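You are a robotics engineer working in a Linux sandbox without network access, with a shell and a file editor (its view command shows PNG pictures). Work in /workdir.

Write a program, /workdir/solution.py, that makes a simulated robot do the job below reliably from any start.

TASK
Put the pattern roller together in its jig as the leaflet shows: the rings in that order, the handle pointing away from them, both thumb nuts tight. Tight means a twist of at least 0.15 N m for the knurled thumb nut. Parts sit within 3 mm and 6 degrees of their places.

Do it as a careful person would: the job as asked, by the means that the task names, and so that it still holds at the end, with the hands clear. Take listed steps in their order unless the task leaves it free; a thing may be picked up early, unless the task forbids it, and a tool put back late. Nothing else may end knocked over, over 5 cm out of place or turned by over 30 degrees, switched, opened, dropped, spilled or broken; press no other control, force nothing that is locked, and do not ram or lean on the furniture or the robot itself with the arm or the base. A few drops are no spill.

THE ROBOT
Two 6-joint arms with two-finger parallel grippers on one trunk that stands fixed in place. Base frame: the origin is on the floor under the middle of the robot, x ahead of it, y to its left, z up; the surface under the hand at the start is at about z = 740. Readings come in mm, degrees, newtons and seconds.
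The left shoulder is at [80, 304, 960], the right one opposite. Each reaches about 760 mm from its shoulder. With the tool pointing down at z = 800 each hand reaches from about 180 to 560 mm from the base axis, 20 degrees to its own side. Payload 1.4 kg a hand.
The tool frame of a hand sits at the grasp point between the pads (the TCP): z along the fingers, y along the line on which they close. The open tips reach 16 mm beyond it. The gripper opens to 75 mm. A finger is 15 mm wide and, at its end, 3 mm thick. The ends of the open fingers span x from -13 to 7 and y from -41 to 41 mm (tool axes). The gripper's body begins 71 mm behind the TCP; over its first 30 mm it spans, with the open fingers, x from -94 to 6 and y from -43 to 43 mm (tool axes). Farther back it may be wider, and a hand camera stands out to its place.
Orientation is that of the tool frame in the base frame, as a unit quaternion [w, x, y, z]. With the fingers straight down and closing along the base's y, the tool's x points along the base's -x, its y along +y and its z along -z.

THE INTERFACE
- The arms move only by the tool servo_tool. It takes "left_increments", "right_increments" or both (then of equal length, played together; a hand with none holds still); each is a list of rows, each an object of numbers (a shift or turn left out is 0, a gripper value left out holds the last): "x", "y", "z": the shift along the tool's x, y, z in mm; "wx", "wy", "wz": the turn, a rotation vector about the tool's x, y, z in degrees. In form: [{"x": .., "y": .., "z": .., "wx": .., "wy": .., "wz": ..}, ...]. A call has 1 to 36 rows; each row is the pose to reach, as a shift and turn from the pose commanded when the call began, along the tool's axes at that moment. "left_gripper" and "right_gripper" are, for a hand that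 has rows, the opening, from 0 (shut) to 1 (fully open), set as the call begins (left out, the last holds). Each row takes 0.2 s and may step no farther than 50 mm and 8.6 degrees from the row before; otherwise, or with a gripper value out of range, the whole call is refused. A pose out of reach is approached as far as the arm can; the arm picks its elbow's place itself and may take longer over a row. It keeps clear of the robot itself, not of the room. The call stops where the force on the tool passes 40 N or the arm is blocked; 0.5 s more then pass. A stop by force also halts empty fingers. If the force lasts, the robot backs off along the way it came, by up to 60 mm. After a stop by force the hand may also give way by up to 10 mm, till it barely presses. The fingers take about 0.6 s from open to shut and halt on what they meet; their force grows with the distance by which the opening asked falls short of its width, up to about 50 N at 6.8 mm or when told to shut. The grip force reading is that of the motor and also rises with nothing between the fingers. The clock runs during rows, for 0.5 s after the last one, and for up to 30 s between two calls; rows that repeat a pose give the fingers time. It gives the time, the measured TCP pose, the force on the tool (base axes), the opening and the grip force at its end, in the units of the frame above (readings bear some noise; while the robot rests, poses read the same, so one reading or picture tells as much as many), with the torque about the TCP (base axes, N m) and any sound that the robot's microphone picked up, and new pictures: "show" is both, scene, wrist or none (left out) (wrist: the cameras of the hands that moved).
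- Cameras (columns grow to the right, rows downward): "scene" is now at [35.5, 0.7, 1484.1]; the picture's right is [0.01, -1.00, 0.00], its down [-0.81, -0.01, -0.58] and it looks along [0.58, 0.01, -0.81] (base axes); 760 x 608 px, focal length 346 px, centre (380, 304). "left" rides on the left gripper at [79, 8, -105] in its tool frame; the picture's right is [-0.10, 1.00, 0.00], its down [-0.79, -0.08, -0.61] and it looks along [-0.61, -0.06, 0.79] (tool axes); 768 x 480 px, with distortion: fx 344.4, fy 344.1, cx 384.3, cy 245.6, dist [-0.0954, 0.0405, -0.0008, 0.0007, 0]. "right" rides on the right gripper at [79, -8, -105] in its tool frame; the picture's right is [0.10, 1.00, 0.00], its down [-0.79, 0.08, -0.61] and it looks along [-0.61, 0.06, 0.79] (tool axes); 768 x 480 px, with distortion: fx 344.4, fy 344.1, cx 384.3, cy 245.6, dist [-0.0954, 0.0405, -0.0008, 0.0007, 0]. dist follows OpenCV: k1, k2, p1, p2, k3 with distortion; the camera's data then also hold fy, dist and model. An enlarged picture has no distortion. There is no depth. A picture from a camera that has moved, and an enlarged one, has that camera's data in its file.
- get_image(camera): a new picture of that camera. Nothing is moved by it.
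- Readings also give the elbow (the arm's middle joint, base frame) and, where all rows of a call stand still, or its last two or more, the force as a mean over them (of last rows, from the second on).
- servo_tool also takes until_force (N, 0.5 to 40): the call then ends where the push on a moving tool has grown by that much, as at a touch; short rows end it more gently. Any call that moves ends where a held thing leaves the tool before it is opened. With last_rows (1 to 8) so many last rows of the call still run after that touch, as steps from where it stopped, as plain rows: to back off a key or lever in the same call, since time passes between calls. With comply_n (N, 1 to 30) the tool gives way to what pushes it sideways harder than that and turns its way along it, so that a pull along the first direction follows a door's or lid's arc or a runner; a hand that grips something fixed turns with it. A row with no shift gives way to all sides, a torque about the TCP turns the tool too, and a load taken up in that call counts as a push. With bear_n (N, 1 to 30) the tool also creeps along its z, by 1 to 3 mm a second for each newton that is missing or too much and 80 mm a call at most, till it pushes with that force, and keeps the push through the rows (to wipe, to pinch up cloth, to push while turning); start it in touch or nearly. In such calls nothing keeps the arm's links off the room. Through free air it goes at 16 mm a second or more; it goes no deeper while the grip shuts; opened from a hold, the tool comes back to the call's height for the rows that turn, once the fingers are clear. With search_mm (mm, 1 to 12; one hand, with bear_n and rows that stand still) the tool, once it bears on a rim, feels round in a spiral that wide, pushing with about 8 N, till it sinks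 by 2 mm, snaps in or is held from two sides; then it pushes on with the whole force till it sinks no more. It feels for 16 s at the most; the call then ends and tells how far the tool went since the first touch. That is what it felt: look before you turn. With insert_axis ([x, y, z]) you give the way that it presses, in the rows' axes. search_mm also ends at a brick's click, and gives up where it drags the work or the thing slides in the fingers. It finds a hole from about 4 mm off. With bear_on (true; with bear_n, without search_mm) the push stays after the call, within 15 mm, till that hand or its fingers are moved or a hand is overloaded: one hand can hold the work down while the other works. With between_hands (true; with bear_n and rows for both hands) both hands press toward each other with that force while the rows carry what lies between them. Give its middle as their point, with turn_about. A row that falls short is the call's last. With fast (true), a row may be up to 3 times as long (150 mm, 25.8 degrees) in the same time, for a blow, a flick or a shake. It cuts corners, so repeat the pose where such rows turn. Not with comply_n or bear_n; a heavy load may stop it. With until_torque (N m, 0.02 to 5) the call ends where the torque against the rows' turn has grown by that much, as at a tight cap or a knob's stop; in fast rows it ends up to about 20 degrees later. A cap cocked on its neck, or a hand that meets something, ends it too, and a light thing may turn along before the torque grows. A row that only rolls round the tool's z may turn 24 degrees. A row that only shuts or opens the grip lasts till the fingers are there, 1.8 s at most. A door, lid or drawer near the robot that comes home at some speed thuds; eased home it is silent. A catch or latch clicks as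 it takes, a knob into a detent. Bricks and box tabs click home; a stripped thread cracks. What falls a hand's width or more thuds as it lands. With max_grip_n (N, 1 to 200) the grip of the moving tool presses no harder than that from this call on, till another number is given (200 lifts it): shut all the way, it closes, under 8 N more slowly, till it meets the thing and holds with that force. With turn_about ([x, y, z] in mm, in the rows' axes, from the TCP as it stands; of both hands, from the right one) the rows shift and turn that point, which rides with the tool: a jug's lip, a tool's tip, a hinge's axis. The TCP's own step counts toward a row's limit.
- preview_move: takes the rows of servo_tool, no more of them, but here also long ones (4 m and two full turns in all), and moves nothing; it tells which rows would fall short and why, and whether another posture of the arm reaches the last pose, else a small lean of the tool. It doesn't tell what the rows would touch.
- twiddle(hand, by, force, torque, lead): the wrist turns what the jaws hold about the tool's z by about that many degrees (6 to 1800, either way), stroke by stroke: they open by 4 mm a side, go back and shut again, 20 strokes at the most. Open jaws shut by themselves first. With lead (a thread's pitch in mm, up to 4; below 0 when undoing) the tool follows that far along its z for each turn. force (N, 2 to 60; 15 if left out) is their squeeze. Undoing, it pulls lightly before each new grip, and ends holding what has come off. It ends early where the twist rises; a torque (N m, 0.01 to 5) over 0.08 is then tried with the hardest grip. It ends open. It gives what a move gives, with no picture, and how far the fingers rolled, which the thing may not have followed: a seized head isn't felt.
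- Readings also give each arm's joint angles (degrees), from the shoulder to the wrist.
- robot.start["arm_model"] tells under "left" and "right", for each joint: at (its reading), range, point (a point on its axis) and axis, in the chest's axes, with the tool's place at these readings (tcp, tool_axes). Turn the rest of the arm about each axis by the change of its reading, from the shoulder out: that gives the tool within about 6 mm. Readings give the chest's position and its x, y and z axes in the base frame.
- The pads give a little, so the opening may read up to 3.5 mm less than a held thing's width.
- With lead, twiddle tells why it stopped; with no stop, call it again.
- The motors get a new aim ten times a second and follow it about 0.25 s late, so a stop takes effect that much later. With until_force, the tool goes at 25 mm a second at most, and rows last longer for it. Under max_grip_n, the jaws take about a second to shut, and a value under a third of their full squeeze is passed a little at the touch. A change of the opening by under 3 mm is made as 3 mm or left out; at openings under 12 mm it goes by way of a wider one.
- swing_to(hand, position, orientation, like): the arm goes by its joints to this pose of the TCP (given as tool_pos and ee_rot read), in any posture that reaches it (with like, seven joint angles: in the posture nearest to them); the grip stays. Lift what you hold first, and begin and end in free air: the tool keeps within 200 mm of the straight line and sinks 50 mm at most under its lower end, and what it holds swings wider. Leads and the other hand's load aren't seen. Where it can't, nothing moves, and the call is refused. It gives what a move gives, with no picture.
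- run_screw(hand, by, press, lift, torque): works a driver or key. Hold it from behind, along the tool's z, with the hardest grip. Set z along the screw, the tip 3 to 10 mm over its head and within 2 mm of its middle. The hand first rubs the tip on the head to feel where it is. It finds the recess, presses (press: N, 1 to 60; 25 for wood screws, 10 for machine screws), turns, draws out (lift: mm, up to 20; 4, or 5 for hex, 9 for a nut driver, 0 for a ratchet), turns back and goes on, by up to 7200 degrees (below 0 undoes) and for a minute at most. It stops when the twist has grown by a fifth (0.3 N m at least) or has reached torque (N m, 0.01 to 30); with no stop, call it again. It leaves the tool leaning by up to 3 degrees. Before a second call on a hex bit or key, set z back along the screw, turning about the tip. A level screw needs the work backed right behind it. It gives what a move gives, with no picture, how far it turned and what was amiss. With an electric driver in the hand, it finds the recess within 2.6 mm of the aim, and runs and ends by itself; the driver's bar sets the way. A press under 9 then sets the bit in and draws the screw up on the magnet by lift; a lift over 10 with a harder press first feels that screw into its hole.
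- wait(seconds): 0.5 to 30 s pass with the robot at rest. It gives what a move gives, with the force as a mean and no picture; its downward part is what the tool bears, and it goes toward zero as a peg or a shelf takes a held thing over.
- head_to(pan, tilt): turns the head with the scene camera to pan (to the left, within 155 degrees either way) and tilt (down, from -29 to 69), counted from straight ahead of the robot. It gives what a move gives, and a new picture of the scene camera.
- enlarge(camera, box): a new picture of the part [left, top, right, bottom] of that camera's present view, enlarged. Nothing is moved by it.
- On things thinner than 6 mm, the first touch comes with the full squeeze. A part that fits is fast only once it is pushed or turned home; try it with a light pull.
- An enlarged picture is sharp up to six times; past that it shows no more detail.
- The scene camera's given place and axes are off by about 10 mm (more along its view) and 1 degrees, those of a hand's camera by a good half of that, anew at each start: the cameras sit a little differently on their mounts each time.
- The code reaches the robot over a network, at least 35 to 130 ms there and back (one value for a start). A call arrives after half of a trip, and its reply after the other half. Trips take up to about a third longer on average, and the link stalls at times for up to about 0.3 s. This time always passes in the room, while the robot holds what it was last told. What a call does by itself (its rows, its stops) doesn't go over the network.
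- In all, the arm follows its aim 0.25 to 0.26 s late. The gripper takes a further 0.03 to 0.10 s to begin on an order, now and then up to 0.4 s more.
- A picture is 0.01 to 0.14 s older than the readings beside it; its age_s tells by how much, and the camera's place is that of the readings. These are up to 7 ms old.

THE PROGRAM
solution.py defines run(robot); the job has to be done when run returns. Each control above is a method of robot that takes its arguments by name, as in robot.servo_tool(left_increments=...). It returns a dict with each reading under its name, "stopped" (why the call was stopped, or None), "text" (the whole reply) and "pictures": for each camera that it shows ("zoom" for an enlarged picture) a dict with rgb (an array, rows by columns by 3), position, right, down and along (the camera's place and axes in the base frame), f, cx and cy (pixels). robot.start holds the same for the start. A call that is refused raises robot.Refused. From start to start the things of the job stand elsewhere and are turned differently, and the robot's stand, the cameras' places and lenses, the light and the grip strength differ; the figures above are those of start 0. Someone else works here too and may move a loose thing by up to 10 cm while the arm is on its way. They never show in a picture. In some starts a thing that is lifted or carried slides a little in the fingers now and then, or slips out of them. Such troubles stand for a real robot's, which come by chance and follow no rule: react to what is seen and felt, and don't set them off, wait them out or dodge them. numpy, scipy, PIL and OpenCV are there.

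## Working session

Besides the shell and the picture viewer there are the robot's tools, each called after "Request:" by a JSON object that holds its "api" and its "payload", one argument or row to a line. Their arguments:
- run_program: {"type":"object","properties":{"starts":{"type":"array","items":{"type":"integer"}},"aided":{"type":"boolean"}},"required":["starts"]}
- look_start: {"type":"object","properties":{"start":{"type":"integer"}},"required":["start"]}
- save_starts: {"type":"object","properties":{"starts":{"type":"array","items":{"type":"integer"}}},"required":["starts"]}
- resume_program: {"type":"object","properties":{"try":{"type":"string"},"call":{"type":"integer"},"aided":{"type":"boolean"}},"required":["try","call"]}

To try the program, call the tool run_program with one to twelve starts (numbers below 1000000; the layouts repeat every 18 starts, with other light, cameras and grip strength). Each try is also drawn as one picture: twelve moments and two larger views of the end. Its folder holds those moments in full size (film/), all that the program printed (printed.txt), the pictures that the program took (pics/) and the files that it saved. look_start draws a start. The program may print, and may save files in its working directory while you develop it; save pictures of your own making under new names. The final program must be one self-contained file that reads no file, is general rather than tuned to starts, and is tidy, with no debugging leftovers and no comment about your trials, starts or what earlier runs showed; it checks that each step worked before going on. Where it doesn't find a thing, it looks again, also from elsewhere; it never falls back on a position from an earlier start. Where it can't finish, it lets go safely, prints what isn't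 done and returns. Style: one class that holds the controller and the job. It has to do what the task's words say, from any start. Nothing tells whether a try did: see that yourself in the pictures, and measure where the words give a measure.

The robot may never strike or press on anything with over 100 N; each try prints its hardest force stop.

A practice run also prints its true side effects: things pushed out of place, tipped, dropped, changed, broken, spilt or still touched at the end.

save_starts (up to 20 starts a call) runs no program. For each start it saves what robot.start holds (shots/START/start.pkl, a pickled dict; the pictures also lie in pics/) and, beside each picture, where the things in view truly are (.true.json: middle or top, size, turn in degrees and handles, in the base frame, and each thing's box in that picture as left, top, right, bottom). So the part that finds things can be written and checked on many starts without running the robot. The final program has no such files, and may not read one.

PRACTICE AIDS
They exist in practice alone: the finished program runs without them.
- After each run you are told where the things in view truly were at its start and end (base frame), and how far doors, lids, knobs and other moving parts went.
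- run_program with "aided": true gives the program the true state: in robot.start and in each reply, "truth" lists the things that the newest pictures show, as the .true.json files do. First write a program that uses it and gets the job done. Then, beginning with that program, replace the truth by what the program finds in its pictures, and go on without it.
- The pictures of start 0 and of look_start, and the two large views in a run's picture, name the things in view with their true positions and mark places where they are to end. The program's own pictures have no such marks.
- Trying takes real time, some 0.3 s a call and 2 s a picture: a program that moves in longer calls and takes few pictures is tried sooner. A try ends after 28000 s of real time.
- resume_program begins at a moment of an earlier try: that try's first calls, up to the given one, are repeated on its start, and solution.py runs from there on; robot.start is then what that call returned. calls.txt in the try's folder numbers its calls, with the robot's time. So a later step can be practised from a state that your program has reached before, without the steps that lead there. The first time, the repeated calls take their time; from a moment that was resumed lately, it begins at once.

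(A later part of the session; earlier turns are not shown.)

```bash
cd /workdir; cat src/a_head.py src/b_models.py src/c_vision.py
```

```text
"""Puts the pattern roller together in its jig.

Lengths are mm, angles degrees, poses 4 x 4 matrices. The world frame is the project board's: its origin
is the middle of the board's top, x points away from the robot and z up. A part's z runs along its hole.
"""
from types import SimpleNamespace as Record

import cv2
import numpy as np
from numpy.linalg import inv, norm
from scipy.optimize import least_squares
from scipy.spatial import ConvexHull
from scipy.spatial.transform import Rotation

EYE = np.eye(4)
UP = np.array([0., 0., 1.])


def turn(axis, angle):
    """Turns about x, y or z (0, 1 or 2) by one angle or an array of them."""
    angle = np.radians(angle)
    i, j = (axis + 1) % 3, (axis + 2) % 3
    pose = np.tile(EYE, np.shape(angle) + (1, 1))
    pose[..., i, i] = pose[..., j, j] = np.cos(angle)
    pose[..., j, i] = np.sin(angle)
    pose[..., i, j] = -np.sin(angle)
    return pose


def shift(*offset):
    """Shifts by a vector, an array of vectors, or x, y and z."""
    offset = np.asarray(offset[0] if len(offset) == 1 else offset, float)
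    pose = np.tile(EYE, offset.shape[:-1] + (1, 1))
    pose[..., :3, 3] = offset
    return pose


def nudge(step, pivot=(0, 0, 0)):
    """Shifts the pivot by step[:3] and turns about it by the rotation vector step[3:]."""
    pose = EYE.copy()
    pose[:3, :3] = Rotation.from_rotvec(step[3:], degrees=True).as_matrix()
    pose[:3, 3] = step[:3] + pivot - pose[:3, :3] @ pivot
    return pose


def gap(a, b):
    """The shift and rotation vector, in the outer frame, that lead from pose a to pose b."""
    spin = Rotation.from_matrix(b[..., :3, :3] @ np.swapaxes(a[..., :3, :3], -1, -2))
    return np.concatenate([b[..., :3, 3] - a[..., :3, 3], spin.as_rotvec(degrees=True)], -1)


def moved(pose, step):
    return nudge(step, pose[:3, 3]) @ pose


def carry(pose, points):
    return points @ np.swapaxes(pose[..., :3, :3], -1, -2) + pose[..., None, :3, 3]


def unit(vector):
    return vector / (norm(vector, axis=-1, keepdims=True) + 1e-12)


def finest(plans):
    return max(plans, key=lambda plan: plan.quality)


def loop(z, half_x, half_y=None, corner=0., at=(0, 0), sides=40):
    """A level circle, or a level rectangle with rounded corners."""
    if half_y is None:
        half_y = corner = half_x
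    else:
        sides = 16 if corner else 4
    angle = (np.arange(sides) + .5) * 2 * np.pi / sides
    ray = np.c_[np.cos(angle), np.sin(angle)]
    flat = np.sign(ray) * [half_x - corner, half_y - corner] + corner * ray / np.cos(np.pi / sides) ** .67
    return np.c_[flat + at, np.full(sides, float(z))]


def lathe(*profile, **options):
    return np.vstack([loop(z, radius, **options) for z, radius in profile])


def block(low, high, half_x, half_y, corner=0., at=(0, 0), bevel=0.):
    levels = ((low, bevel), (low + bevel, 0), (high - bevel, 0), (high, bevel))
    return np.vstack([loop(z, half_x - cut, half_y - cut, corner and corner - cut, at) for z, cut in levels])


def shape(solids, marks=(), step=2.5, trust=1.):
    """A union of convex solids, cut up into short edges whose weight is the trust.

    Marks are further edges: (loop, 1 on top or -1 beneath, weight)."""
    edges, planes = [], []
    for points in solids:
        hull = ConvexHull(points)
        planes.append(np.unique(hull.equations.round(5), axis=0))
        for face, neighbours in enumerate(hull.neighbors):
            for corner, other in enumerate(neighbours):
                one, two = hull.equations[[face, other], :3]
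                if face < other and one @ two < .9999:
                    crease = one @ two < (.8 if max(abs(one[2]), abs(two[2])) > .999 else .45)
                    edges.append((*points[np.delete(hull.simplices[face], corner)], one, two, crease, trust))
    for points, side, weight in marks:
        edges += [(a, b, side * UP, side * UP, True, weight) for a, b in zip(points, np.roll(points, 1, 0))]
    pieces = [np.r_[a + (b - a) * (k + .5) / count, unit(b - a), one, two, crease, weight * norm(b - a) / count]
              for a, b, one, two, crease, weight in edges
              for count in [int(np.ceil(norm(b - a) / step))] for k in range(count)]
    pieces, corners = np.array(pieces), np.vstack(solids or [points for points, _, _ in marks])
    skin = np.vstack([corners, pieces[:, :3]])
    balls = [np.r_[points.mean(0), norm(points - points.mean(0), axis=1).max()] for points in solids]
    return Record(planes=planes, balls=np.array(balls), corners=corners, solids=solids,
                  skin=skin[np.unique((skin / 3).round(), axis=0, return_index=True)[1]],
                  point=pieces[:, :3], along=pieces[:, 3:6], faces=pieces[:, 6:12].reshape(-1, 2, 3),
                  crease=pieces[:, 12] > 0, weight=pieces[:, 13])


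def depth(form, points):
    """How far points lie outside a shape; below zero inside."""
    return np.min([(points @ planes[:, :3].T + planes[:, 3]).max(-1) for planes in form.planes], 0)


def crust(form, spacing):
    """Points all over a shape's surface."""
    low, high = form.corners.min(0), form.corners.max(0)
    grid = np.stack(np.meshgrid(*map(np.arange, low + .1, high, [1.5] * 3)), -1).reshape(-1, 3)
    outside = depth(form, grid)
    points = np.vstack([form.corners, grid[(outside < 0) & (outside > -1.6)]])
    return np.vstack([form.corners, points[np.unique((points / spacing).round(), axis=0, return_index=True)[1]]])


# The work: heights above the board, and the parts' shapes. The board's own height is a first guess.
BOARD_HEIGHT, TABLE, FOOT, SHOULDER, TIP = 752., -12., 8., 120.8, 141.8
JIG = shift(35, 20, 0)
ROUND_ROD, SQUARE_ROD = 25., -25.
ROD_ENDS = carry(JIG, np.array([(0, y, z) for y in (-33, 33) for z in (100, TIP + 3)]))
LYING = turn(1, 90)


def both_faces(half, loops):
    return [(points + side * half * UP, side, weight) for side in (1, -1) for points, weight in loops]


BOARD_TOP = shape([block(-.01, 0, 150, 380)], step=10)
BOARD = shape([block(TABLE + .5, 0, 149.5, 379.3)], step=8)
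BENCH = shape([block(TABLE - 30, TABLE, 400, 600, at=(185, 0))], step=100)
FITTINGS = shape([block(0, FOOT - .15, 27.4, 52.4, at=JIG[:2, 3])]
                 + [block(0, 5, 20, 3, at=(-35, y)) for y in (-188, -212)]
                 + [lathe((0, 3.5), (14, 3.5), at=(90, y), sides=16) for y in (-200, -260)])
FRAME = shape([lathe((FOOT, 3.97), (SHOULDER - .4, 3.97), (SHOULDER, 3.6), at=(0, ROUND_ROD), sides=32),
               block(FOOT, SHOULDER - .7, 3.9, 3.9, at=(0, SQUARE_ROD))]
              + [lathe((SHOULDER - drop, 2.96), (TIP - 1.4, 2.96), (TIP, 2), at=(0, y), sides=24)
                 for y, drop in ((ROUND_ROD, 0), (SQUARE_ROD, .7))],
              [(loop(FOOT, 13, 38, 4), 1, 1)], step=2)
RING = shape([lathe((-8.05, 18.3), (-6.9, 19.6), (6.9, 19.6), (8.05, 18.3), sides=56)],
             both_faces(8.05, [(loop(0, 18.3, sides=56), 1), (loop(0, 7.98), 3), (loop(0, 4.42), 3)]), trust=.4)
BUSH = shape([lathe((-4.05, 10.4), (-3.35, 11), (3.35, 11), (4.05, 10.4))], both_faces(4.05, [(loop(0, 4.75), 2)]), step=1.5)
SLEEVE = shape([lathe((-22.2, 8.46), (-21.55, 8.95), (21.55, 8.95), (22.2, 8.46))], both_faces(22.2, [(loop(0, 6.25), 1)]))
NUT = shape([lathe((-2.8, 11.9), (-1.5, 12.25), (5.7, 12.25), (7.05, 11.4)), lathe((-7, 7.1), (-2.8, 7.1))],
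            both_faces(7.05, [(loop(0, 3.64), 2)]), step=1.5)
PLATE = shape([block(-4, 4, 38, 13.05, 4.2)], both_faces(4, [(loop(0, 3.3, at=(x, 0), sides=24), 2) for x in (25, -25)]))
HANDLE = shape([block(-12, 12, 12.05, 12.05, 3.2),
                carry(LYING, lathe((12, 7.5), (45, 11), (85, 12), (108, 10.4), (114, 5.1), sides=32))],
               both_faces(12, [(loop(0, 4.32, 4.32), 2)]))


# The hand, in the tool's frame. A finger's inner face is at y = 0.
FINGER_LINE = np.array([(-55.1, 2.5, -38), (-6.7, 0, 15.4), (6, 0, 16), (6, 3.1, 17.2), (6.3, 7.8, -10.7),
                        (6.4, 22, -45)])
FINGER_CUTS = [[(x, y, z) for x in (6.5, front) for y in (0, thick)]
               for z, front, thick in ((16, -7, 3), (-11, -31, 8), (-45, -69, 22), (-58, -94, 28), (-71, -94, 30))]
FINGER_LINES = {side: shape([], [(FINGER_LINE * (1, side, 1), -1, 1)], step=1.) for side in (1, -1)}
FINGERS = {side: shape([np.array(cuts) * (1, side, 1) for cuts in (FINGER_CUTS[0] + FINGER_CUTS[1],
                                                                   sum(FINGER_CUTS[1:], []))]) for side in (1, -1)}
PALM = shape([block(-101, -71, 51, 46, at=(-44, 0)), lathe((-205, 36), (-101, 32), at=(-44, 0), sides=12),
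              block(-137, -113, 48, 18, at=(28, 0)), carry(shift(79, 0, -105) @ turn(1, -37.5), block(-30, 0, 18, 27))])
FINGER_CRUST, PALM_CRUST = crust(FINGERS[1], 5), crust(PALM, 8)

# The arm: offsets from joint to joint, the joints' axes and ranges, and (link, kg, centre) of its masses.
LINKS = np.array([(20., 0, 0), (0, 0, 264), (-60, 0, 245), (0, 0, 74), (0, 0, 0)])
AXES, TOOL = (2, 1, 1, 1, 0, 2), np.array([44.2, 0, 166.3])
LOWEST, HIGHEST = np.array([-148, -88, 25, -88, 2, -118]), np.array([173, 118, 175, 88, 178, 118])
MASSES = [(1, 1.4, (0, 0, 132)), (2, 1., (-30, 0, 122)), (3, .45, (0, 0, 50)), (4, .4, (0, 0, 20)), (5, .7, (5, 0, 70))]
# Its errors: joint offsets, joint sag per N m, the stand's pose, the camera's mount, and the part of the stand's
# shift that fades near full stretch, where it would take the elbow more than the fading turn.
USUAL_ERRORS = np.r_[np.zeros(6), 0, .04, .05, .7, .9, 1.2, np.zeros(15)]
ERROR_SPREAD = np.r_[.5, .7, 1.2, 2, 2, 3.5, .01, .1, .3, .4, .5, 1, np.repeat([12, 1, 6, .5, 12], 3)]
FADING_TURN = np.radians(8)
# The play between the first joint's motor and its link, either way.
BACKLASH = .13

# What the hands keep out of: the things at the table's ends, all beyond them and, in the base frame, the robot.
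CLUTTER = shape([block(TABLE, 105, 200, 120, at=(260, y)) for y in (-535, 535)]
                + [block(TABLE, 600, 600, 50, at=(0, y)) for y in (-660, 660)], step=500)
TRUNK = shape([block(700, 880, 150, 600), lathe((700, 70), (1500, 70), sides=12)]
              + [lathe((700, 72), (1080, 72), at=(60, y), sides=12) for y in (-300, 300)], step=500)
MARGINS, HEADROOM = np.array([2., 4, 7, 12, 22]), 52.
CELL, FLOOR_PLAN = 1.5, np.mgrid[-600:460:1.5, -700:700:1.5].astype(np.float32)
PARKED = np.array([-28, -1.5, 97, 84.5, 90, -28])
PAD, STANDOFF, LIFT, HOVER, GRIP_FORCE = np.array([-.5, 0, 6]), 55., 10., 2., 30.


def kind(form, colour, count, width, rests, leans=(), holds=None, twins=None):
    """What is known of a kind of part.

    Rests and leans are how it may lie, holds the frames on whose y the fingers close across its width,
    twins the turns that make no difference to it."""
    spins = turn(2, np.arange(0, 360, 10))
    return Record(form=form, colour=colour, count=count, width=width, rests=rests, leans=leans,
                  half=form.corners[:, 2].max(), round=holds is None, holds=spins if holds is None else np.array(holds),
                  twins=np.array([*spins, *spins @ FLIP] if twins is None else twins))


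FLIP, ABOUT_TURN = turn(0, 180), turn(2, 180)
AROUND, HALF_AROUND = np.arange(0, 360, 30), np.arange(0, 180, 15)
DISC_RESTS = [EYE, *turn(2, HALF_AROUND) @ LYING]
DISC_LEANS = [*turn(2, AROUND) @ turn(1, 18), *turn(2, AROUND) @ turn(1, 35)]
KINDS = {
    'teal ring': kind(RING, 'teal', 2, 40, DISC_RESTS, DISC_LEANS),
    'pink ring': kind(RING, 'pink', 2, 40, DISC_RESTS, DISC_LEANS),
    'yellow ring': kind(RING, 'yellow', 2, 40, DISC_RESTS, DISC_LEANS),
    'sleeve': kind(SLEEVE, 'black', 2, 18, DISC_RESTS),
    'plate': kind(PLATE, 'red', 1, 26, [*turn(2, np.arange(0, 180, 6)), *turn(2, np.arange(0, 180, 10)) @ turn(0, 90)],
                  holds=[shift(x, 0, 0) @ way for x in (0, -12, 12, -24, 24) for way in (EYE, ABOUT_TURN)],
                  twins=[EYE, FLIP, ABOUT_TURN, FLIP @ ABOUT_TURN]),
    'handle': kind(HANDLE, 'wood', 1, 22, [pose @ turn(0, roll) for pose in turn(2, np.arange(0, 360, 6)) for roll in (0, 90)],
                   holds=[shift(x, 0, 0) @ turn(0, roll) @ way for x in (38, 58) for roll in HALF_AROUND
                          for way in (EYE, ABOUT_TURN)], twins=[EYE, FLIP]),
    'nut': kind(NUT, 'brass', 2, 24, [EYE, FLIP, *turn(2, np.arange(0, 360, 20)) @ LYING],
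                [*turn(2, AROUND) @ turn(1, 30), *turn(2, AROUND) @ turn(1, 150)], twins=turn(2, np.arange(0, 360, 10))),
    'bush': kind(BUSH, 'white', 2, 22, DISC_RESTS, DISC_LEANS),
}


def step_of(index, name, y, z):
    """A step of the leaflet: a part's seat, the rims that its underside passes, the height above the seat at
    which it is let go, and that under which it can't have got stuck on the way."""
    half = KINDS[name].half
    rims = [rim for rim in (TIP, SHOULDER) if rim > z - half + 5]
    drop = {'handle': 1., 'plate': 3., 'nut': 7.}.get(name) or np.clip(SHOULDER - 10 + half - z, 3.5, 50)
    home = {'handle': 2.5, 'plate': 2.5, 'nut': 9.5}.get(name, 4.5)
    return Record(index=index, name=name, pose=JIG @ shift(0, y, z) @ turn(2, -90), rims=rims, drop=drop, home=home)


STEPS = [step_of(index, *seat) for index, seat in enumerate([
    ('bush', ROUND_ROD, 12), ('sleeve', SQUARE_ROD, 30), ('teal ring', ROUND_ROD, 24), ('yellow ring', ROUND_ROD, 40),
    ('pink ring', ROUND_ROD, 56), ('handle', SQUARE_ROD, 64), ('pink ring', ROUND_ROD, 72), ('teal ring', ROUND_ROD, 88),
    ('yellow ring', ROUND_ROD, 104), ('bush', ROUND_ROD, 116), ('sleeve', SQUARE_ROD, 98), ('plate', 0, 124.5),
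    ('nut', ROUND_ROD, 135.5), ('nut', SQUARE_ROD, 135.5)])]
# Where to feel for a hole, along and across the camera's line of sight.
FEELERS = [(0, 0), (0, 0), (-.8, 0), (.8, 0), (0, 0), (-1.5, 0), (0, .6), (0, -.6), (1.5, 0), (-.8, 0), (-2.2, 0), (2.2, 0)]
# The cant at which a ring's hole touches the stud at the top and is centred on it at the bottom.
CANT = 5.3
# The twist that the nuts are tightened with, in N m, and the fingers' opening between two strokes.
TIGHT, NUT_OPENING = .3, 33.


class Roller:
    # ---------------------------------------------------------------- fitting shapes to pictures

    @staticmethod
    def project(view, points):
        """Pixels and distances of world points."""
        local = (points - view.pose[:3, 3]) @ view.pose[:3, :3]
        return local[..., :2] / np.maximum(local[..., 2:], 1) * view.f + view.centre, local[..., 2]

    @staticmethod
    def ray(view, pixels):
        flat = (np.asarray(pixels) - view.centre) / view.f
        return np.concatenate([flat, np.ones_like(flat[..., :1])], -1) @ view.pose[:3, :3].T

    def ground(self, view, pixels, height):
        """The points at this height that the pixels show."""
        ray, eye = self.ray(view, pixels), view.pose[:3, 3]
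        return eye + ray * ((height - eye[2]) / np.minimum(ray[..., 2:], -1e-3))

    @staticmethod
    def sample(image, pixels):
        grid = pixels.reshape(-1, pixels.shape[-2], 2).astype(np.float32)
        values = cv2.remap(image, grid, None, cv2.INTER_LINEAR, borderMode=cv2.BORDER_REPLICATE)
        return values.reshape(pixels.shape[:-1] + image.shape[2:])

    @staticmethod
    def hidden(eye, points, things, margin):
        """Which points lie behind the things, grown by the margin, as seen from the eye."""
        covered = np.zeros(len(points), bool)
        for form, pose in things:
            back = inv(pose)
            origin = carry(back, eye[None])[0]
            rays = carry(back, points) - origin
            length = norm(rays, axis=1)
            for planes, ball in zip(form.planes, form.balls):
                middle = ball[:3] - origin
                near = np.flatnonzero(middle @ middle - (rays @ middle / length) ** 2 < (ball[3] + 2) ** 2)
                slope = rays[near] @ planes[:, :3].T
                cross = (margin - planes[:, :3] @ origin - planes[:, 3]) / np.where(abs(slope) < 1e-9, 1e-9, slope)
                enter = np.where(slope < 0, cross, 0).max(1)
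                leave = np.where(slope < 0, 1, cross).min(1)
                covered[near[enter < np.minimum(leave, 1)]] = True
        return covered

    def outline(self, view, things, screens=()):
        """The edges of the things (pairs of shape and pose) that the view shows: points, directions, weights."""
        eye, found = view.pose[:3, 3], []
        for form, pose in things:
            sight = unit(carry(inv(pose), eye[None]) - form.point)
            facing = np.einsum('nkj,nj->nk', form.faces, sight)
            shown = (facing.max(1) > 0) & (form.crease | (facing.min(1) <= 0))
            shown &= ~(form.crease & (facing.min(1) > 0) & (facing.max(1) < .12))
            found.append(np.c_[carry(pose, form.point[shown]), form.along[shown] @ pose[:3, :3].T, form.weight[shown]])
        found = np.vstack(found)
        pixels, distance = self.project(view, found[:, :3])
        found = found[(distance > 20) & (pixels > 4).all(1) & (pixels < np.array(view.rgb.shape[1::-1]) - 5).all(1)]
        found = found[~self.hidden(eye, found[:, :3], things, -.08)]
        found = found[~self.hidden(eye, found[:, :3], screens, .6)]
        return found[:, :3], found[:, 3:6], found[:, 6]

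    def across(self, view, points, along):
        """Pixels of edge points, the edges' normals in the picture, and how much they are foreshortened."""
        pixels, distance = self.project(view, points)
        run = self.project(view, points + .1 * along)[0] - pixels
        return pixels, unit(run)[:, ::-1] * [1, -1], norm(run, axis=1) * 10 * distance / view.f

    @staticmethod
    def grain(view, scale):
        """The direction of the picture's edges as cosine and sine of twice their angle, at a reduced size."""
        if scale not in view.cache:
            small = cv2.resize(view.rgb, None, fx=1 / scale, fy=1 / scale, interpolation=cv2.INTER_AREA)
            small = cv2.GaussianBlur(np.log(small + 15), (0, 0), .7)
            dx, dy = cv2.Sobel(small, -1, 1, 0, scale=1 / 8), cv2.Sobel(small, -1, 0, 1, scale=1 / 8)
            xx, yy, xy = (dx * dx).sum(2), (dy * dy).sum(2), (dx * dy).sum(2)
            field = np.dstack([xx - yy, 2 * xy]) / (xx + yy + .05 ** 2)[..., None]
            view.cache[scale] = cv2.GaussianBlur(field, (0, 0), .6)
        return view.cache[scale]

    def seek(self, view, things, radius, screens=()):
        """Slides the things across the view, by up to the radius, to where the picture has their edges.

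        Gives the score and the shift."""
        points, along, weight = self.outline(view, things, screens)
        if len(points) < 12:
            return 0., EYE
        every = len(points) // 160 + 1
        points, along, weight = points[::every], along[::every], weight[::every]
        pixels, normal, seen = self.across(view, points, along)
        size = self.project(view, points.mean(0))[1] / view.f
        scale = int(np.clip(round(.4 / size), 1, 4))
        span = int(min(radius / size / scale + 1, 90))
        field = self.grain(view, scale)
        pattern = np.c_[normal[:, 0] ** 2 - normal[:, 1] ** 2, 2 * normal.prod(1)] * (weight * seen)[:, None]
        spots = ((pixels + .5) / scale - .5).round().astype(int)
        low, high = spots.min(0), spots.max(0) + 1
        template = np.zeros((*(high - low)[::-1], 2), np.float32)
        np.add.at(template, tuple((spots - low).T[::-1]), pattern / (weight @ seen))
        window = cv2.warpAffine(field, np.c_[np.eye(2), span - low], tuple(map(int, high - low + 2 * span)))
        _, score, _, best = cv2.minMaxLoc(cv2.matchTemplate(window, template, cv2.TM_CCORR))
        return score, shift(view.pose[:3, :2] @ (np.array(best) - span) * scale * size)

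    def align(self, view, things, slack, screens):
        """Searches widely for the motion of the things, about the eye, that lays them on the picture's edges."""
        points, along, weight = self.outline(view, things, screens)
        if len(points) < 12:
            return EYE
        eye, chance = view.pose[:3, 3], weight * self.across(view, points, along)[2]
        chosen = self.dice.choice(len(points), 240, p=chance / chance.sum())
        points, normal = points[chosen], self.across(view, points[chosen], along[chosen])[1]
        pattern = np.c_[normal[:, 0] ** 2 - normal[:, 1] ** 2, 2 * normal.prod(1)]
        best = np.zeros((1, 6))
        for scale, spread in ((8, 1), (8, .4), (6, .25), (4, .15), (4, .08), (3, .05)):
            steps = best[self.dice.integers(len(best), size=3000)] + self.dice.normal(size=(3000, 6)) * slack * spread
            spin = Rotation.from_rotvec(steps[:, 3:], degrees=True).as_matrix()
            pixels = self.project(view, (points - eye) @ spin.transpose(0, 2, 1) + eye + steps[:, None, :3])[0]
            field = cv2.copyMakeBorder(self.grain(view, scale), 1, 1, 1, 1, cv2.BORDER_CONSTANT)
            score = (self.sample(field, (pixels + .5) / scale + .5) * pattern).sum(2).mean(1)
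            best = steps[np.argsort(.003 * np.square(steps / slack).sum(1) - score)[:25]]
        return nudge(best[0], eye)

    def edges(self, view, pixels, normal, reach):
        """Offsets along the normals to the clearest edge within reach, and how clear it is (0 to 1)."""
        offsets = np.arange(-reach - 2, reach + 2.1, .5 if reach < 5 else 1.)
        line = pixels[:, None] + normal[:, None] * offsets[:, None]
        side = normal[:, None, ::-1] * [1, -1]
        colour = sum(self.sample(view.rgb, line + k * side) for k in (-1.5, 0, 1.5)) / 3
        lag = 2 if reach < 5 else 1
        slope = norm(colour[:, 2 * lag:] - colour[:, :-2 * lag], axis=2)
        offsets, rows = offsets[lag:-lag], np.arange(len(pixels))
        peaks = (slope[:, 1:-1] >= slope[:, :-2]) & (slope[:, 1:-1] > slope[:, 2:])
        clear = slope / (slope + .12 * colour[:, lag:-lag].mean(2) + 4)
        best = (clear[:, 1:-1] * peaks * np.exp(-.5 * (offsets[1:-1] / reach) ** 2)).argmax(1) + 1
        before, top, after = slope[rows, best - 1], slope[rows, best], slope[rows, best + 1]
        between = np.clip((after - before) / (2 * (2 * top - before - after) + 1e-6), -.5, .5)
        strength = np.clip((clear[rows, best] - .2) / .35, 0, 1) * peaks[rows, best - 1]
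        return offsets[best] + between * (offsets[1] - offsets[0]), strength

    def fit(self, views, things, pivot, slack, screens=(), reaches=(8, 5, 3, 2, 2)):
        """Moves the things, as one body, onto their edges in the views.

        Slack is how far the six freedoms about the pivot may be off. Gives the motion, the share of the
        outline that was found and the information matrix."""
        step, prior = np.zeros(6), np.diag(1 / np.square(slack))
        information, share = np.zeros((6, 6)), 0.
        for reach in reaches:
            motion = nudge(step, pivot)
            placed = [(form, motion @ pose) for form, pose in things]
            rows = []
            for view in views:
                points, along, weight = self.outline(view, placed, screens)
                if len(points) < 8:
                    continue
                pixels, normal, seen = self.across(view, points, along)
                offset, strength = self.edges(view, pixels, normal, reach)
                distance = self.project(view, points)[1]
                pull = np.c_[normal, -(normal * (pixels - view.centre)).sum(1) / view.f] @ view.pose[:3, :3].T
                pull *= (view.f / distance)[:, None]
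                twist = np.radians(np.cross(points - pivot - step[:3], pull))
                blur = np.hypot(.35, .04 * view.f / distance)
                rows.append(np.c_[pull, twist, offset, strength, weight * seen, blur])
            if not rows:
                return EYE, 0., information
            rows = np.vstack(rows)
            slopes, (offset, strength, weight, blur) = rows[:, :6], rows[:, 6:].T
            change = np.zeros(6)
            for width in np.geomspace(reach, max(.5, reach / 4), 5):
                miss = offset - slopes @ change
                trust = strength * weight * min(.2, 60 / weight.sum()) / blur ** 2 / (1 + (miss / width) ** 2) ** 2
                information = slopes.T @ (slopes * trust[:, None])
                change = np.linalg.solve(information + prior, slopes.T @ (trust * offset) - prior @ step)
            step = step + change
            share = (strength * (abs(offset - slopes @ change) < 2.5 * blur)) @ weight / weight.sum()
        return nudge(step, pivot), share, information
```

```bash
cd /workdir; cat src/d_scene.py src/e_parts.py src/f_arm.py
```

```text
    # ---------------------------------------------------------------- the scene camera

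    @staticmethod
    def as_view(picture, pose=None, gain=1.):
        if pose is None:
            pose = shift(picture['position'])
            axes = np.array([picture['right'], picture['down'], picture['along']]).T
            pose[:3, :3] = Rotation.from_matrix(axes).as_matrix()
        return Record(rgb=(picture['rgb'] * gain).astype(np.float32), pose=pose, f=picture['f'],
                      centre=np.array([picture['cx'], picture['cy']]) - .5, cache={})

    def mosaic(self, whole, corners):
        """The part of the scene camera's view that holds the corners, stitched from enlarged pictures."""
        size = np.array(whole.rgb.shape[1::-1])
        tile, pixels = size // 4, self.project(whole, corners)[0].clip(0, size)
        count = np.ceil(np.ptp(pixels, axis=0) / tile).astype(int)
        first = np.clip((pixels.min(0) + pixels.max(0) - count * tile) / 2, 0, size - count * tile).astype(int)
        rows = []
        for row in range(count[1]):
            rows.append([])
            for column in range(count[0]):
                left, top = map(int, first + tile * (column, row))
                box = [left, top, left + int(tile[0]), top + int(tile[1])]
                piece = self.as_view(self.robot.enlarge(camera='scene', box=box)['pictures']['zoom'])
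                small = cv2.resize(piece.rgb, tuple(map(int, tile)), interpolation=cv2.INTER_AREA)
                plain = whole.rgb[box[1]:box[3], box[0]:box[2]]
                fair = (np.maximum(small, plain) < 245) & (small > 15)
                rows[-1].append(piece.rgb * np.median(plain[fair] / small[fair]))
                if not row and not column:
                    view = piece
        view.rgb, view.pose = np.vstack([np.hstack(row) for row in rows]), whole.pose
        return view

    def find_board(self, view):
        """The board's pose in the frame of the view, or None. It is the large oblong less red than the table."""
        x, y = np.mgrid[100:850:5, -700:700:5]
        pixels = self.project(view, np.dstack([x, y, np.full(x.shape, BOARD_HEIGHT)]))[0]
        soft = cv2.GaussianBlur(view.rgb, (0, 0), 1.5) + 5
        redness = np.log(soft[..., 0] / soft[..., 1])
        plan = self.sample(redness, pixels).clip(*np.percentile(redness, (3, 90)))
        inner, outer = cv2.blur(plan, (152, 60)), cv2.blur(plan, (164, 72))
        spot = np.unravel_index(np.where(x > 300, outer - inner, -1).argmax(), plan.shape)
        border = (outer[spot] * 164 * 72 - inner[spot] * 152 * 60) / (164 * 72 - 152 * 60)
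        mask = cv2.GaussianBlur((redness < (border + inner[spot]) / 2) * np.float32(200), (0, 0), 3)
        stencil = Record(**{**vars(view), 'rgb': np.dstack([mask] * 3)})
        pose = shift(x[spot], y[spot], BOARD_HEIGHT)
        slack = (30, 30, 30, 2, 2, 5)
        pose = self.fit([stencil], [(BOARD_TOP, pose)], pose[:3, 3], slack, reaches=(60, 40, 20, 10, 5))[0] @ pose
        motion, share, _ = self.fit([view], self.fixed(pose), pose[:3, 3], slack, reaches=(4, 3, 2, 2))
        return motion @ pose if share > .35 else None

    @staticmethod
    def fixed(board=EYE):
        return [(BOARD, board), (FITTINGS, board), (FRAME, board @ JIG)]

    def white_gain(self, view):
        """The gains that turn the board's top into a set grey."""
        x, y = np.mgrid[-140:141:10, -370:371:10]
        pixels, distance = self.project(view, np.dstack([x, y, 0 * x]))
        shown = (distance > 0) & (pixels > 0).all(-1) & (pixels < view.rgb.shape[1::-1]).all(-1)
        return 128 / np.median(self.sample(view.rgb, pixels)[shown], axis=0)

    def find_leaflet(self, view):
        """A shape around the leaflet, which leans behind the board and is paler than the table."""
        x, y = np.mgrid[158:330:2, -400:400:2]
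        plan = np.log(self.sample(view.rgb, self.project(view, np.dstack([x, y, np.full(x.shape, TABLE)]))[0]) + 8)
        pale = cv2.morphologyEx(np.uint8(plan[..., 0] - plan[..., 2] < .13), cv2.MORPH_CLOSE, np.ones((7, 7)))
        _, labels = cv2.connectedComponents(cv2.morphologyEx(pale, cv2.MORPH_OPEN, np.ones((15, 15))))
        sheet = (labels > 0) & (labels == np.bincount(labels[-1], labels[-1] > 0).argmax())
        foot = np.vstack([np.c_[x[sheet] - 4, y[sheet]], (330, -300), (330, 300), (440, -300), (440, 300)])
        foot = np.c_[foot[ConvexHull(foot).vertices], np.full(len(ConvexHull(foot).vertices), TABLE)]
        return shape([np.vstack([foot, foot + (110, 0, 257)])], step=500)
    # ---------------------------------------------------------------- finding the parts

    @staticmethod
    def coloured(rgb, colour):
        """Which pixels of a white-balanced picture have the colour."""
        red, green, blue = np.moveaxis(np.log(rgb + 8), -1, 0)
        warm, cold, light = red - green, blue - green, np.log((rgb.max(-1) + 8) / 136)
        glare = (abs(warm) < .06) & (light > .15)
        return {
            'teal': lambda: warm < -.45,
            'pink': lambda: (warm > .5) & (cold > .27 * warm + .04),
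            'red': lambda: (warm > .5) & (cold > -.3) & (cold < .27 * warm + .04),
            'yellow': lambda: (abs(warm - .25) < .32) & (cold < -.6),
            'brass': lambda: (abs(warm - .25) < .32) & ((cold < -.45) | (light > .62) & (cold < -.12) | glare),
            'white': lambda: (abs(warm - .04) < .16) & (cold > -.09) & (light > .17),
            'black': lambda: (abs(warm) < .3) & (abs(cold) < .3) & (light < -.8),
            'wood': lambda: (warm > .17) & (warm < .5) & (cold < -.2) & (cold > -.6),
        }[colour]()

    def stencil(self, view, things, grow=0):
        """The pixels that the things cover."""
        mask = np.zeros(view.rgb.shape[:2], np.uint8)
        for form, pose in things:
            for points in form.solids:
                pixels, distance = self.project(view, carry(pose, points))
                if distance.min() > 10:
                    hull = cv2.convexHull(pixels.round().astype(np.int32))
                    cv2.fillConvexPoly(mask, hull, 1)
                    if grow:
                        cv2.polylines(mask, [hull], True, 1, 2 * grow)
        return mask > 0

    def colour_share(self, view, name, pose, screens):
        """How much more of the part's colour its place in the picture has than the surround; None if unseen."""
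        known = KINDS[name]
        pixels, distance = self.project(view, carry(pose, known.form.corners))
        rim = int(6 * view.f / max(distance.min(), 60)) + 1
        low, high = (bound.clip(0, view.rgb.shape[1::-1]).astype(int)
                     for bound in (pixels.min(0) - rim, pixels.max(0) + rim))
        if distance.min() < 20 or (high <= low).any():
            return None
        crop = Record(rgb=view.rgb[low[1]:high[1], low[0]:high[0]], pose=view.pose, f=view.f, centre=view.centre - low)
        eye, covered = view.pose[:3, 3], self.stencil(crop, [(known.form, pose)])
        skin = carry(pose, known.form.skin[::3])
        nearer = [thing for thing in screens if self.hidden(eye, skin, [thing], -.5).any()]
        inside = covered & ~self.stencil(crop, nearer)
        if inside.sum() < .4 * cv2.contourArea(cv2.convexHull(pixels.astype(np.float32))):
            return None
        match = self.coloured(crop.rgb, known.colour)
        surround = match[~covered & ~self.stencil(crop, screens)]
        return match[inside].mean() - (surround.mean() if surround.size and name != 'handle' else 0)

    @staticmethod
    def clearance(form, pose):
        """How far a part is from what it could lie on; below zero if sunk in."""
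        skin = carry(pose, form.skin)
        return min(depth(support, skin).min() for support in (BENCH, BOARD, FITTINGS))

    def hole_on_top(self, view, pose):
        """Whether the top of the handle's head is dark in its middle."""
        across = np.cross(UP, pose[:3, 0])
        spots = np.array([[pose[:3, 3] + 12 * UP + size * (i * pose[:3, 0] + j * across)
                           for i in (-1, 1) for j in (-1, 1)] for size in (1.5, 7.5)])
        middle, rim = np.median(self.sample(view.rgb, self.project(view, spots)[0]).sum(-1), axis=1)
        return middle < .72 * rim

    def settle(self, view, name, pose, way, play):
        """Lays a measured part onto the first support along a way, within the play; level if nearly so."""
        if name == 'handle' and self.hole_on_top(view, pose) != (abs(pose[2, 2]) > .7):
            pose = pose @ turn(0, 90)
        axis = abs(pose[2, :3]).argmax()
        lean = np.cross(pose[:3, axis] * np.sign(pose[2, axis]), UP)
        if KINDS[name].round and axis != 2:
            lean = unit(np.cross(UP, pose[:3, 2])) * pose[2, 2]
        if norm(lean) < (.14 if KINDS[name].width < 25 else .07):
            pose = moved(pose, np.r_[0, 0, 0, np.degrees(lean)])
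        steps = np.linspace(-play, play, 61)
        room = np.array([self.clearance(KINDS[name].form, shift(way * step) @ pose) for step in steps])
        for k in np.flatnonzero((room[:-1] > 0) & (room[1:] <= 0))[:1]:
            pose = shift(way * (steps[k] + (steps[1] - steps[0]) * room[k] / (room[k] - room[k + 1]))) @ pose
        return pose

    def identify(self, view, name, pixel, screens):
        """The part's best pose around a pixel, and how well it agrees with the picture (0 to 1)."""
        known = KINDS[name]
        middle = (known.form.corners.min(0) + known.form.corners.max(0)) / 2
        radius = max(14, .4 * np.ptp(known.form.corners[:, 0]))

        def guess(attitude):
            height = -carry(attitude, known.form.corners)[:, 2].min()
            place = self.ground(view, pixel, height)
            if (abs(place[:2]) > (150, 380)).any():
                place = self.ground(view, pixel, height + TABLE)
            pose = shift(place) @ attitude @ shift(-middle)
            score, slide = self.seek(view, [(known.form, pose)], radius, screens)
            return score, slide @ pose

        best = (0., None)
        for attitudes in (known.rests, known.leans):
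            for score, pose in sorted(map(guess, attitudes), key=lambda found: -found[0])[:3]:
                if score < .3:
                    break
                pose = self.fit([view], [(known.form, pose)], pose[:3, 3], (8, 8, 8, 5, 5, 8), screens,
                                reaches=(4, 3, 2, 2))[0] @ pose
                score = self.seek(view, [(known.form, pose)], 0, screens)[0]
                score *= min(1, (self.colour_share(view, name, pose, screens) or 0) / .35)
                if score > best[0] + .015:
                    best = score, pose
            if best[0] > .85:
                break
        if best[1] is None:
            return best
        return best[0], self.settle(view, name, best[1], unit(best[1][:3, 3] - view.pose[:3, 3]), 30)

    def detect(self, view, name, wanted, screens):
        """Up to so many poses of this kind of part on the table, apart from the screens."""
        known = KINDS[name]
        x, y = np.mgrid[-215:235:2, -590:591:2]
        pixels, distance = self.project(view, np.dstack([x, y, np.full(x.shape, 8.)]))
        shown = (distance > 0) & (pixels > 0).all(-1) & (pixels < view.rgb.shape[1::-1]).all(-1)
        free = self.sample(self.stencil(view, screens, 2).astype(np.float32), pixels) < .5
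        plan = (self.coloured(self.sample(view.rgb, pixels), known.colour) & shown & free).astype(np.float32)
        spread = known.width / 6
        ground = cv2.blur(plan, (61, 61) if name == 'handle' else (41, 41))
        plan = cv2.GaussianBlur(plan, (0, 0), spread) - 1.5 * ground
        found = []
        for _ in range(wanted + 10):
            spot = np.unravel_index(plan.argmax(), plan.shape)
            if plan[spot] < .1 or sum(score > .68 for score, _ in found) == wanted:
                break
            score, pose = self.identify(view, name, pixels[spot], screens)
            plan[np.hypot(x - x[spot], y - y[spot]) < known.width * .6 + 10] = 0
            if score:
                score -= .1 * sum(norm(pose[:3, 3] - place) < 8 for place in self.doubted)
            if score > .6 and all(norm(pose[:3, 3] - other[:3, 3]) > 12 for _, other in found):
                found.append((score, pose))
        return sorted(found, key=lambda item: -item[0])[:wanted]

    def refine(self, view, name, guesses, screens, slack=(4, 4, 4, 8, 8, 8), squash=EYE):
        """The part's pose in a close view, found from the best of the guesses, and the share of its outline seen."""
        form = KINDS[name].form
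        tries = [(*self.seek(view, [(form, pose @ squash)], 9, screens), pose) for pose in guesses]
        _, slide, pose = max(tries, key=lambda found: found[0])
        pose = slide @ pose
        motion, share, _ = self.fit([view], [(form, pose @ squash)], pose[:3, 3], slack, screens, (14, 10, 6, 4, 3, 2))
        spin = gap(EYE, inv(pose) @ motion @ pose)[5] * KINDS[name].round
        return motion @ pose @ turn(2, -spin), share

    def find_on_rod(self, view, step, screens):
        """The pose of a step's part if the view shows it anywhere on its rod, else None."""
        known, seat = KINDS[step.name], step.pose[2, 3]
        rises = np.arange(0, step.rims[-1] + known.half + 2 - seat, 1.5)
        poses = [shift(rise * UP) @ step.pose for rise in rises]
        if step.name == 'handle':
            poses += [poses[-1] @ shift(0, 0, rise) @ turn(1, droop) for rise in (0, 2) for droop in (5, 10, 15)]
        scores = np.array([self.seek(view, [(known.form, pose)], 1.5, screens)[0] for pose in poses])
        best = 0., None
        for k in np.argsort(-scores)[:4]:
            if scores[k] > max(.5, .8 * scores.max()):
                motion, share, _ = self.fit([view], [(known.form, poses[k])], poses[k][:3, 3], (.2, .2, 2, .1, .1, .1), screens)
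                best = max(best, (share, motion @ poses[k]), key=lambda found: found[0])
        return best[1]

    # ---------------------------------------------------------------- the arms and their errors

    @staticmethod
    def links(side, angles):
        """The frames of an arm's six joints in the base frame; side is 1 for the right arm, -1 for the left."""
        frames, signed = [EYE], (angles - (0, 0, 0, 0, 90, 0)) * (side, 1, 1, 1, side, side)
        for k, offset in enumerate([(60, -300 * side, 960), *LINKS]):
            frames.append(frames[-1] @ shift(offset) @ turn(AXES[k], signed[..., k]))
        return frames[1:]

    @staticmethod
    def solve(side, tool):
        """The joint angles that put the tool at a pose in the base frame."""
        wrist = tool[..., :3, 3] - tool[..., :3, :3] @ TOOL - (60, -300 * side, 960)
        heading = np.degrees(np.arctan2(wrist[..., 1], wrist[..., 0]))
        local = turn(2, -heading) @ tool
        pitch = np.arctan2(local[..., 0, 2], local[..., 2, 2]) % (2 * np.pi)
        out = norm(wrist[..., :2], axis=-1) - LINKS[0][0] - LINKS[3][2] * np.sin(pitch)
        up = wrist[..., 2] - LINKS[3][2] * np.cos(pitch)
        upper, lower = norm(LINKS[1]), norm(LINKS[2])
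        bend = np.arccos(np.clip((out ** 2 + up ** 2 - upper ** 2 - lower ** 2) / (2 * upper * lower), -1, 1))
        shoulder = np.arctan2(out, up) - np.arctan2(lower * np.sin(bend), upper + lower * np.cos(bend))
        elbow = bend - np.arctan2(LINKS[2][0], LINKS[2][2])
        return np.degrees(np.stack([side * np.radians(heading), shoulder, elbow, pitch - shoulder - elbow,
                                    np.pi / 2 - side * np.arcsin(local[..., 1, 2].clip(-1, 1)),
                                    side * np.arctan2(local[..., 1, 0], local[..., 1, 1])], -1))

    def loads(self, side, angles):
        """The torque of the arm's weight at each joint, in N m."""
        frames = self.links(side, angles)
        weights = [(k, kg * 9.81e-3, frames[k][..., :3, :] @ (*middle, 1)) for k, kg, middle in MASSES]
        moments = [sum(np.cross(UP, place - frame[..., :3, 3]) * weight for k, weight, place in weights if k >= joint)
                   for joint, frame in enumerate(frames)]
        torques = [(moment * frame[..., :3, axis]).sum(-1) for moment, frame, axis in zip(moments, frames, AXES)]
        return np.stack(torques, -1) * (side, 1, 1, 1, side, side)

    def stand(self, errors):
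        return nudge(errors[12:18]) @ self.base

    @staticmethod
    def faded(frames, errors):
        """The shift that the hand has lost by the arm's stretch."""
        shoulder, elbow, wrist = (frame[..., :3, 3] for frame in frames[1:4])
        turning = abs((wrist - shoulder) @ errors[24:]) / (norm(np.cross(elbow - shoulder, wrist - elbow), axis=-1) + 1)
        return errors[24:] * (1 - FADING_TURN / np.maximum(turning, FADING_TURN))[..., None]

    def forward(self, arm, angles, errors=None, loads=None):
        """Where the tool truly is, in the world, at these joint readings."""
        errors = arm.errors if errors is None else errors
        bent = angles + errors[:6] + errors[6:12] * (self.loads(arm.side, angles) if loads is None else loads)
        frames = self.links(arm.side, bent)
        return self.stand(errors) @ shift(-self.faded(frames, errors)) @ frames[-1] @ shift(TOOL)

    def backward(self, arm, tool):
        """The joint readings at which the tool is at a pose in the world."""
        tool = inv(arm.bias @ self.stand(arm.errors)) @ tool
        bent = self.solve(arm.side, tool)
        for _ in range(5):
            faded = self.faded(self.links(arm.side, bent), arm.errors)
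            if not faded.any():
                break
            bent = self.solve(arm.side, shift(faded) @ tool)
        bent = bent - arm.errors[:6]
        return bent - arm.errors[6:12] * self.loads(arm.side, bent)

    def reading(self, arm):
        pose = shift(self.state[arm.name + '_tool_pos'])
        pose[:3, :3] = Rotation.from_quat(np.roll(self.state[arm.name + '_ee_rot'], -1)).as_matrix()
        return pose

    def motors(self, arm):
        return self.solve(arm.side, self.reading(arm))

    def angles(self, arm):
        return self.motors(arm) + (arm.play, 0, 0, 0, 0, 0)

    def tool(self, arm):
        return arm.bias @ self.forward(arm, self.angles(arm))

    @staticmethod
    def mount(arm):
        return moved(arm.mount, arm.errors[18:24])

    def new_arm(self, name, side):
        arm = Record(name=name, side=side, errors=USUAL_ERRORS.copy(), bias=EYE, sights=[], fingers=None, held=None,
                     play=0., scatter=np.zeros(6), doubt=1.)
        arm.mount = inv(self.reading(arm)) @ self.as_view(self.robot.start['pictures'][name]).pose
        arm.size = np.array(self.robot.start['pictures'][name]['rgb'].shape[1::-1])
        arm.lens = self.as_view(self.robot.start['pictures'][name])
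        return arm

    def calibrate(self, arm):
        """Fits the joints' offsets and sag, the arm's stand and the camera's mount to all that was sighted."""
        angles, cameras, weights = (np.array(column) for column in zip(*arm.sights))
        loads = self.loads(arm.side, angles)

        def misses(errors):
            mount = moved(arm.mount, errors[18:24])
            miss = np.einsum('nij,nj->ni', weights, gap(cameras, self.forward(arm, angles, errors, loads) @ mount))
            return np.r_[(miss / (1 + (miss / 3) ** 2) ** .25).ravel(), arm.fingers[1] @ gap(arm.fingers[0], mount),
                         (errors - USUAL_ERRORS) / ERROR_SPREAD]

        guesses, miss = [arm.errors], gap(cameras[-1], self.forward(arm, angles[-1]) @ self.mount(arm))[:3]
        if angles[-1, 2] < 60 and norm(miss) > 2.5:
            guesses.append(np.r_[arm.errors[:24], miss + 10 * unit(miss)])
        arm.errors = min((least_squares(misses, guess, method='lm') for guess in guesses), key=lambda fit: fit.cost).x

    @staticmethod
    def whitener(information, floor):
        """The matrix that turns a pose's miss into standard deviations, for a model good to the floor."""
        return np.linalg.cholesky(inv(inv(information + 1e-6 * np.eye(6)) + np.diag(np.square(floor)))).T

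    # ---------------------------------------------------------------- the hand cameras

    def fingers(self, arm, forms=FINGERS):
        half = self.state[arm.name + '_gripper_width'] / 2
        return [(form, self.tool(arm) @ shift(0, side * half, 0)) for side, form in forms.items()]

    def hand_view(self, arm, points=None):
        """A picture without distortion from the hand: all of its view, or the part that holds the points."""
        arm.lens.pose = self.tool(arm) @ self.mount(arm)
        middle, half = arm.size / 2, arm.size / 2
        if points is not None:
            pixels = self.project(arm.lens, points)[0].clip(0, arm.size)
            half = half * np.clip(((np.ptp(pixels, axis=0) + 24) / arm.size).max(), 1 / 5, 1)
            middle = np.clip((pixels.min(0) + pixels.max(0)) / 2, half, arm.size - half)
        box = [int(edge) for edge in (*(middle - half), *(middle + half))]
        return self.as_view(self.robot.enlarge(camera=arm.name, box=box)['pictures']['zoom'], arm.lens.pose)

    def sight_fingers(self, arm):
        """Measures the camera's place on the hand from the outline of the open fingers. Tells whether it could."""
        tool, lines = self.tool(arm), self.fingers(arm, FINGER_LINES)
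        view = self.hand_view(arm, carry(tool, np.array([(-20, -62, 0), (20, 62, 30), (-20, 0, -30)])))
        camera, tries = view.pose, []
        for back in range(-16, 17, 2):
            view.pose = camera @ shift(0, 0, back)
            score, slide = self.seek(view, lines, 16)
            tries.append((score, inv(slide) @ view.pose))
        view.pose = max(tries, key=lambda found: found[0])[1]
        motion, share, information = self.fit([view], lines, view.pose[:3, 3], (8, 8, 8, .5, .5, .5),
                                              reaches=(12, 8, 5, 3, 2, 2))
        if share > .6:
            axes = np.kron(np.eye(2), tool[:3, :3])
            arm.fingers = inv(motion @ tool) @ view.pose, self.whitener(information, [.1] * 3 + [.02] * 3) @ axes
            arm.errors[18:24] = gap(arm.mount, arm.fingers[0])
        return share > .6

    def take_bearings(self, arm):
        """Measures the hand's place against all that is known, and learns from it. Tells whether it could."""
        arm.bias = EYE
        view, screens = self.hand_view(arm), self.fingers(arm) + self.carried(arm)
        handle = next((part for part in self.seated if part.name == 'handle'), None)
        things, screens = self.world(handle), screens + self.placed([handle] if handle else [])
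        slack = max(2, 12 / (1 + len(arm.sights))) * np.array([1, 1, 1, .3, .3, .3])
        slack[:3] += np.interp(self.angles(arm)[2], (35, 55), (4, 0))
        believed, best = view.pose, (0.,)
        for widening in (0, 1, 2) if arm.sights else (1, 1, 1.5):
            view.pose = believed
            if widening:
                view.pose = inv(self.align(view, things, widening * slack, screens)) @ believed
            motion, share, information = self.fit([view], things, view.pose[:3, 3], slack, screens, (8, 6, 4, 3, 2, 2))
            if share > best[0] + .03:
                best = share, inv(motion) @ view.pose, information
            if share > .82:
                break
        if best[0] < .68:
            return False
        arm.sights.append((self.angles(arm), best[1], self.whitener(best[2], [.5] * 3 + [.12] * 3)))
        self.calibrate(arm)
        arm.bias = best[1] @ inv(self.tool(arm) @ self.mount(arm))
        return True

    @staticmethod
    def placed(parts, without=None):
        return [(KINDS[part.name].form, part.pose) for part in parts if part is not without]

    def world(self, without=None):
        """The shapes and poses of all that stands still, the board first."""
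        return self.fixed() + self.placed(self.seated + self.parts, without)

    def carried(self, arm):
        return [(KINDS[arm.held.name].form, self.tool(arm) @ arm.held.pose)] if arm.held else []
```

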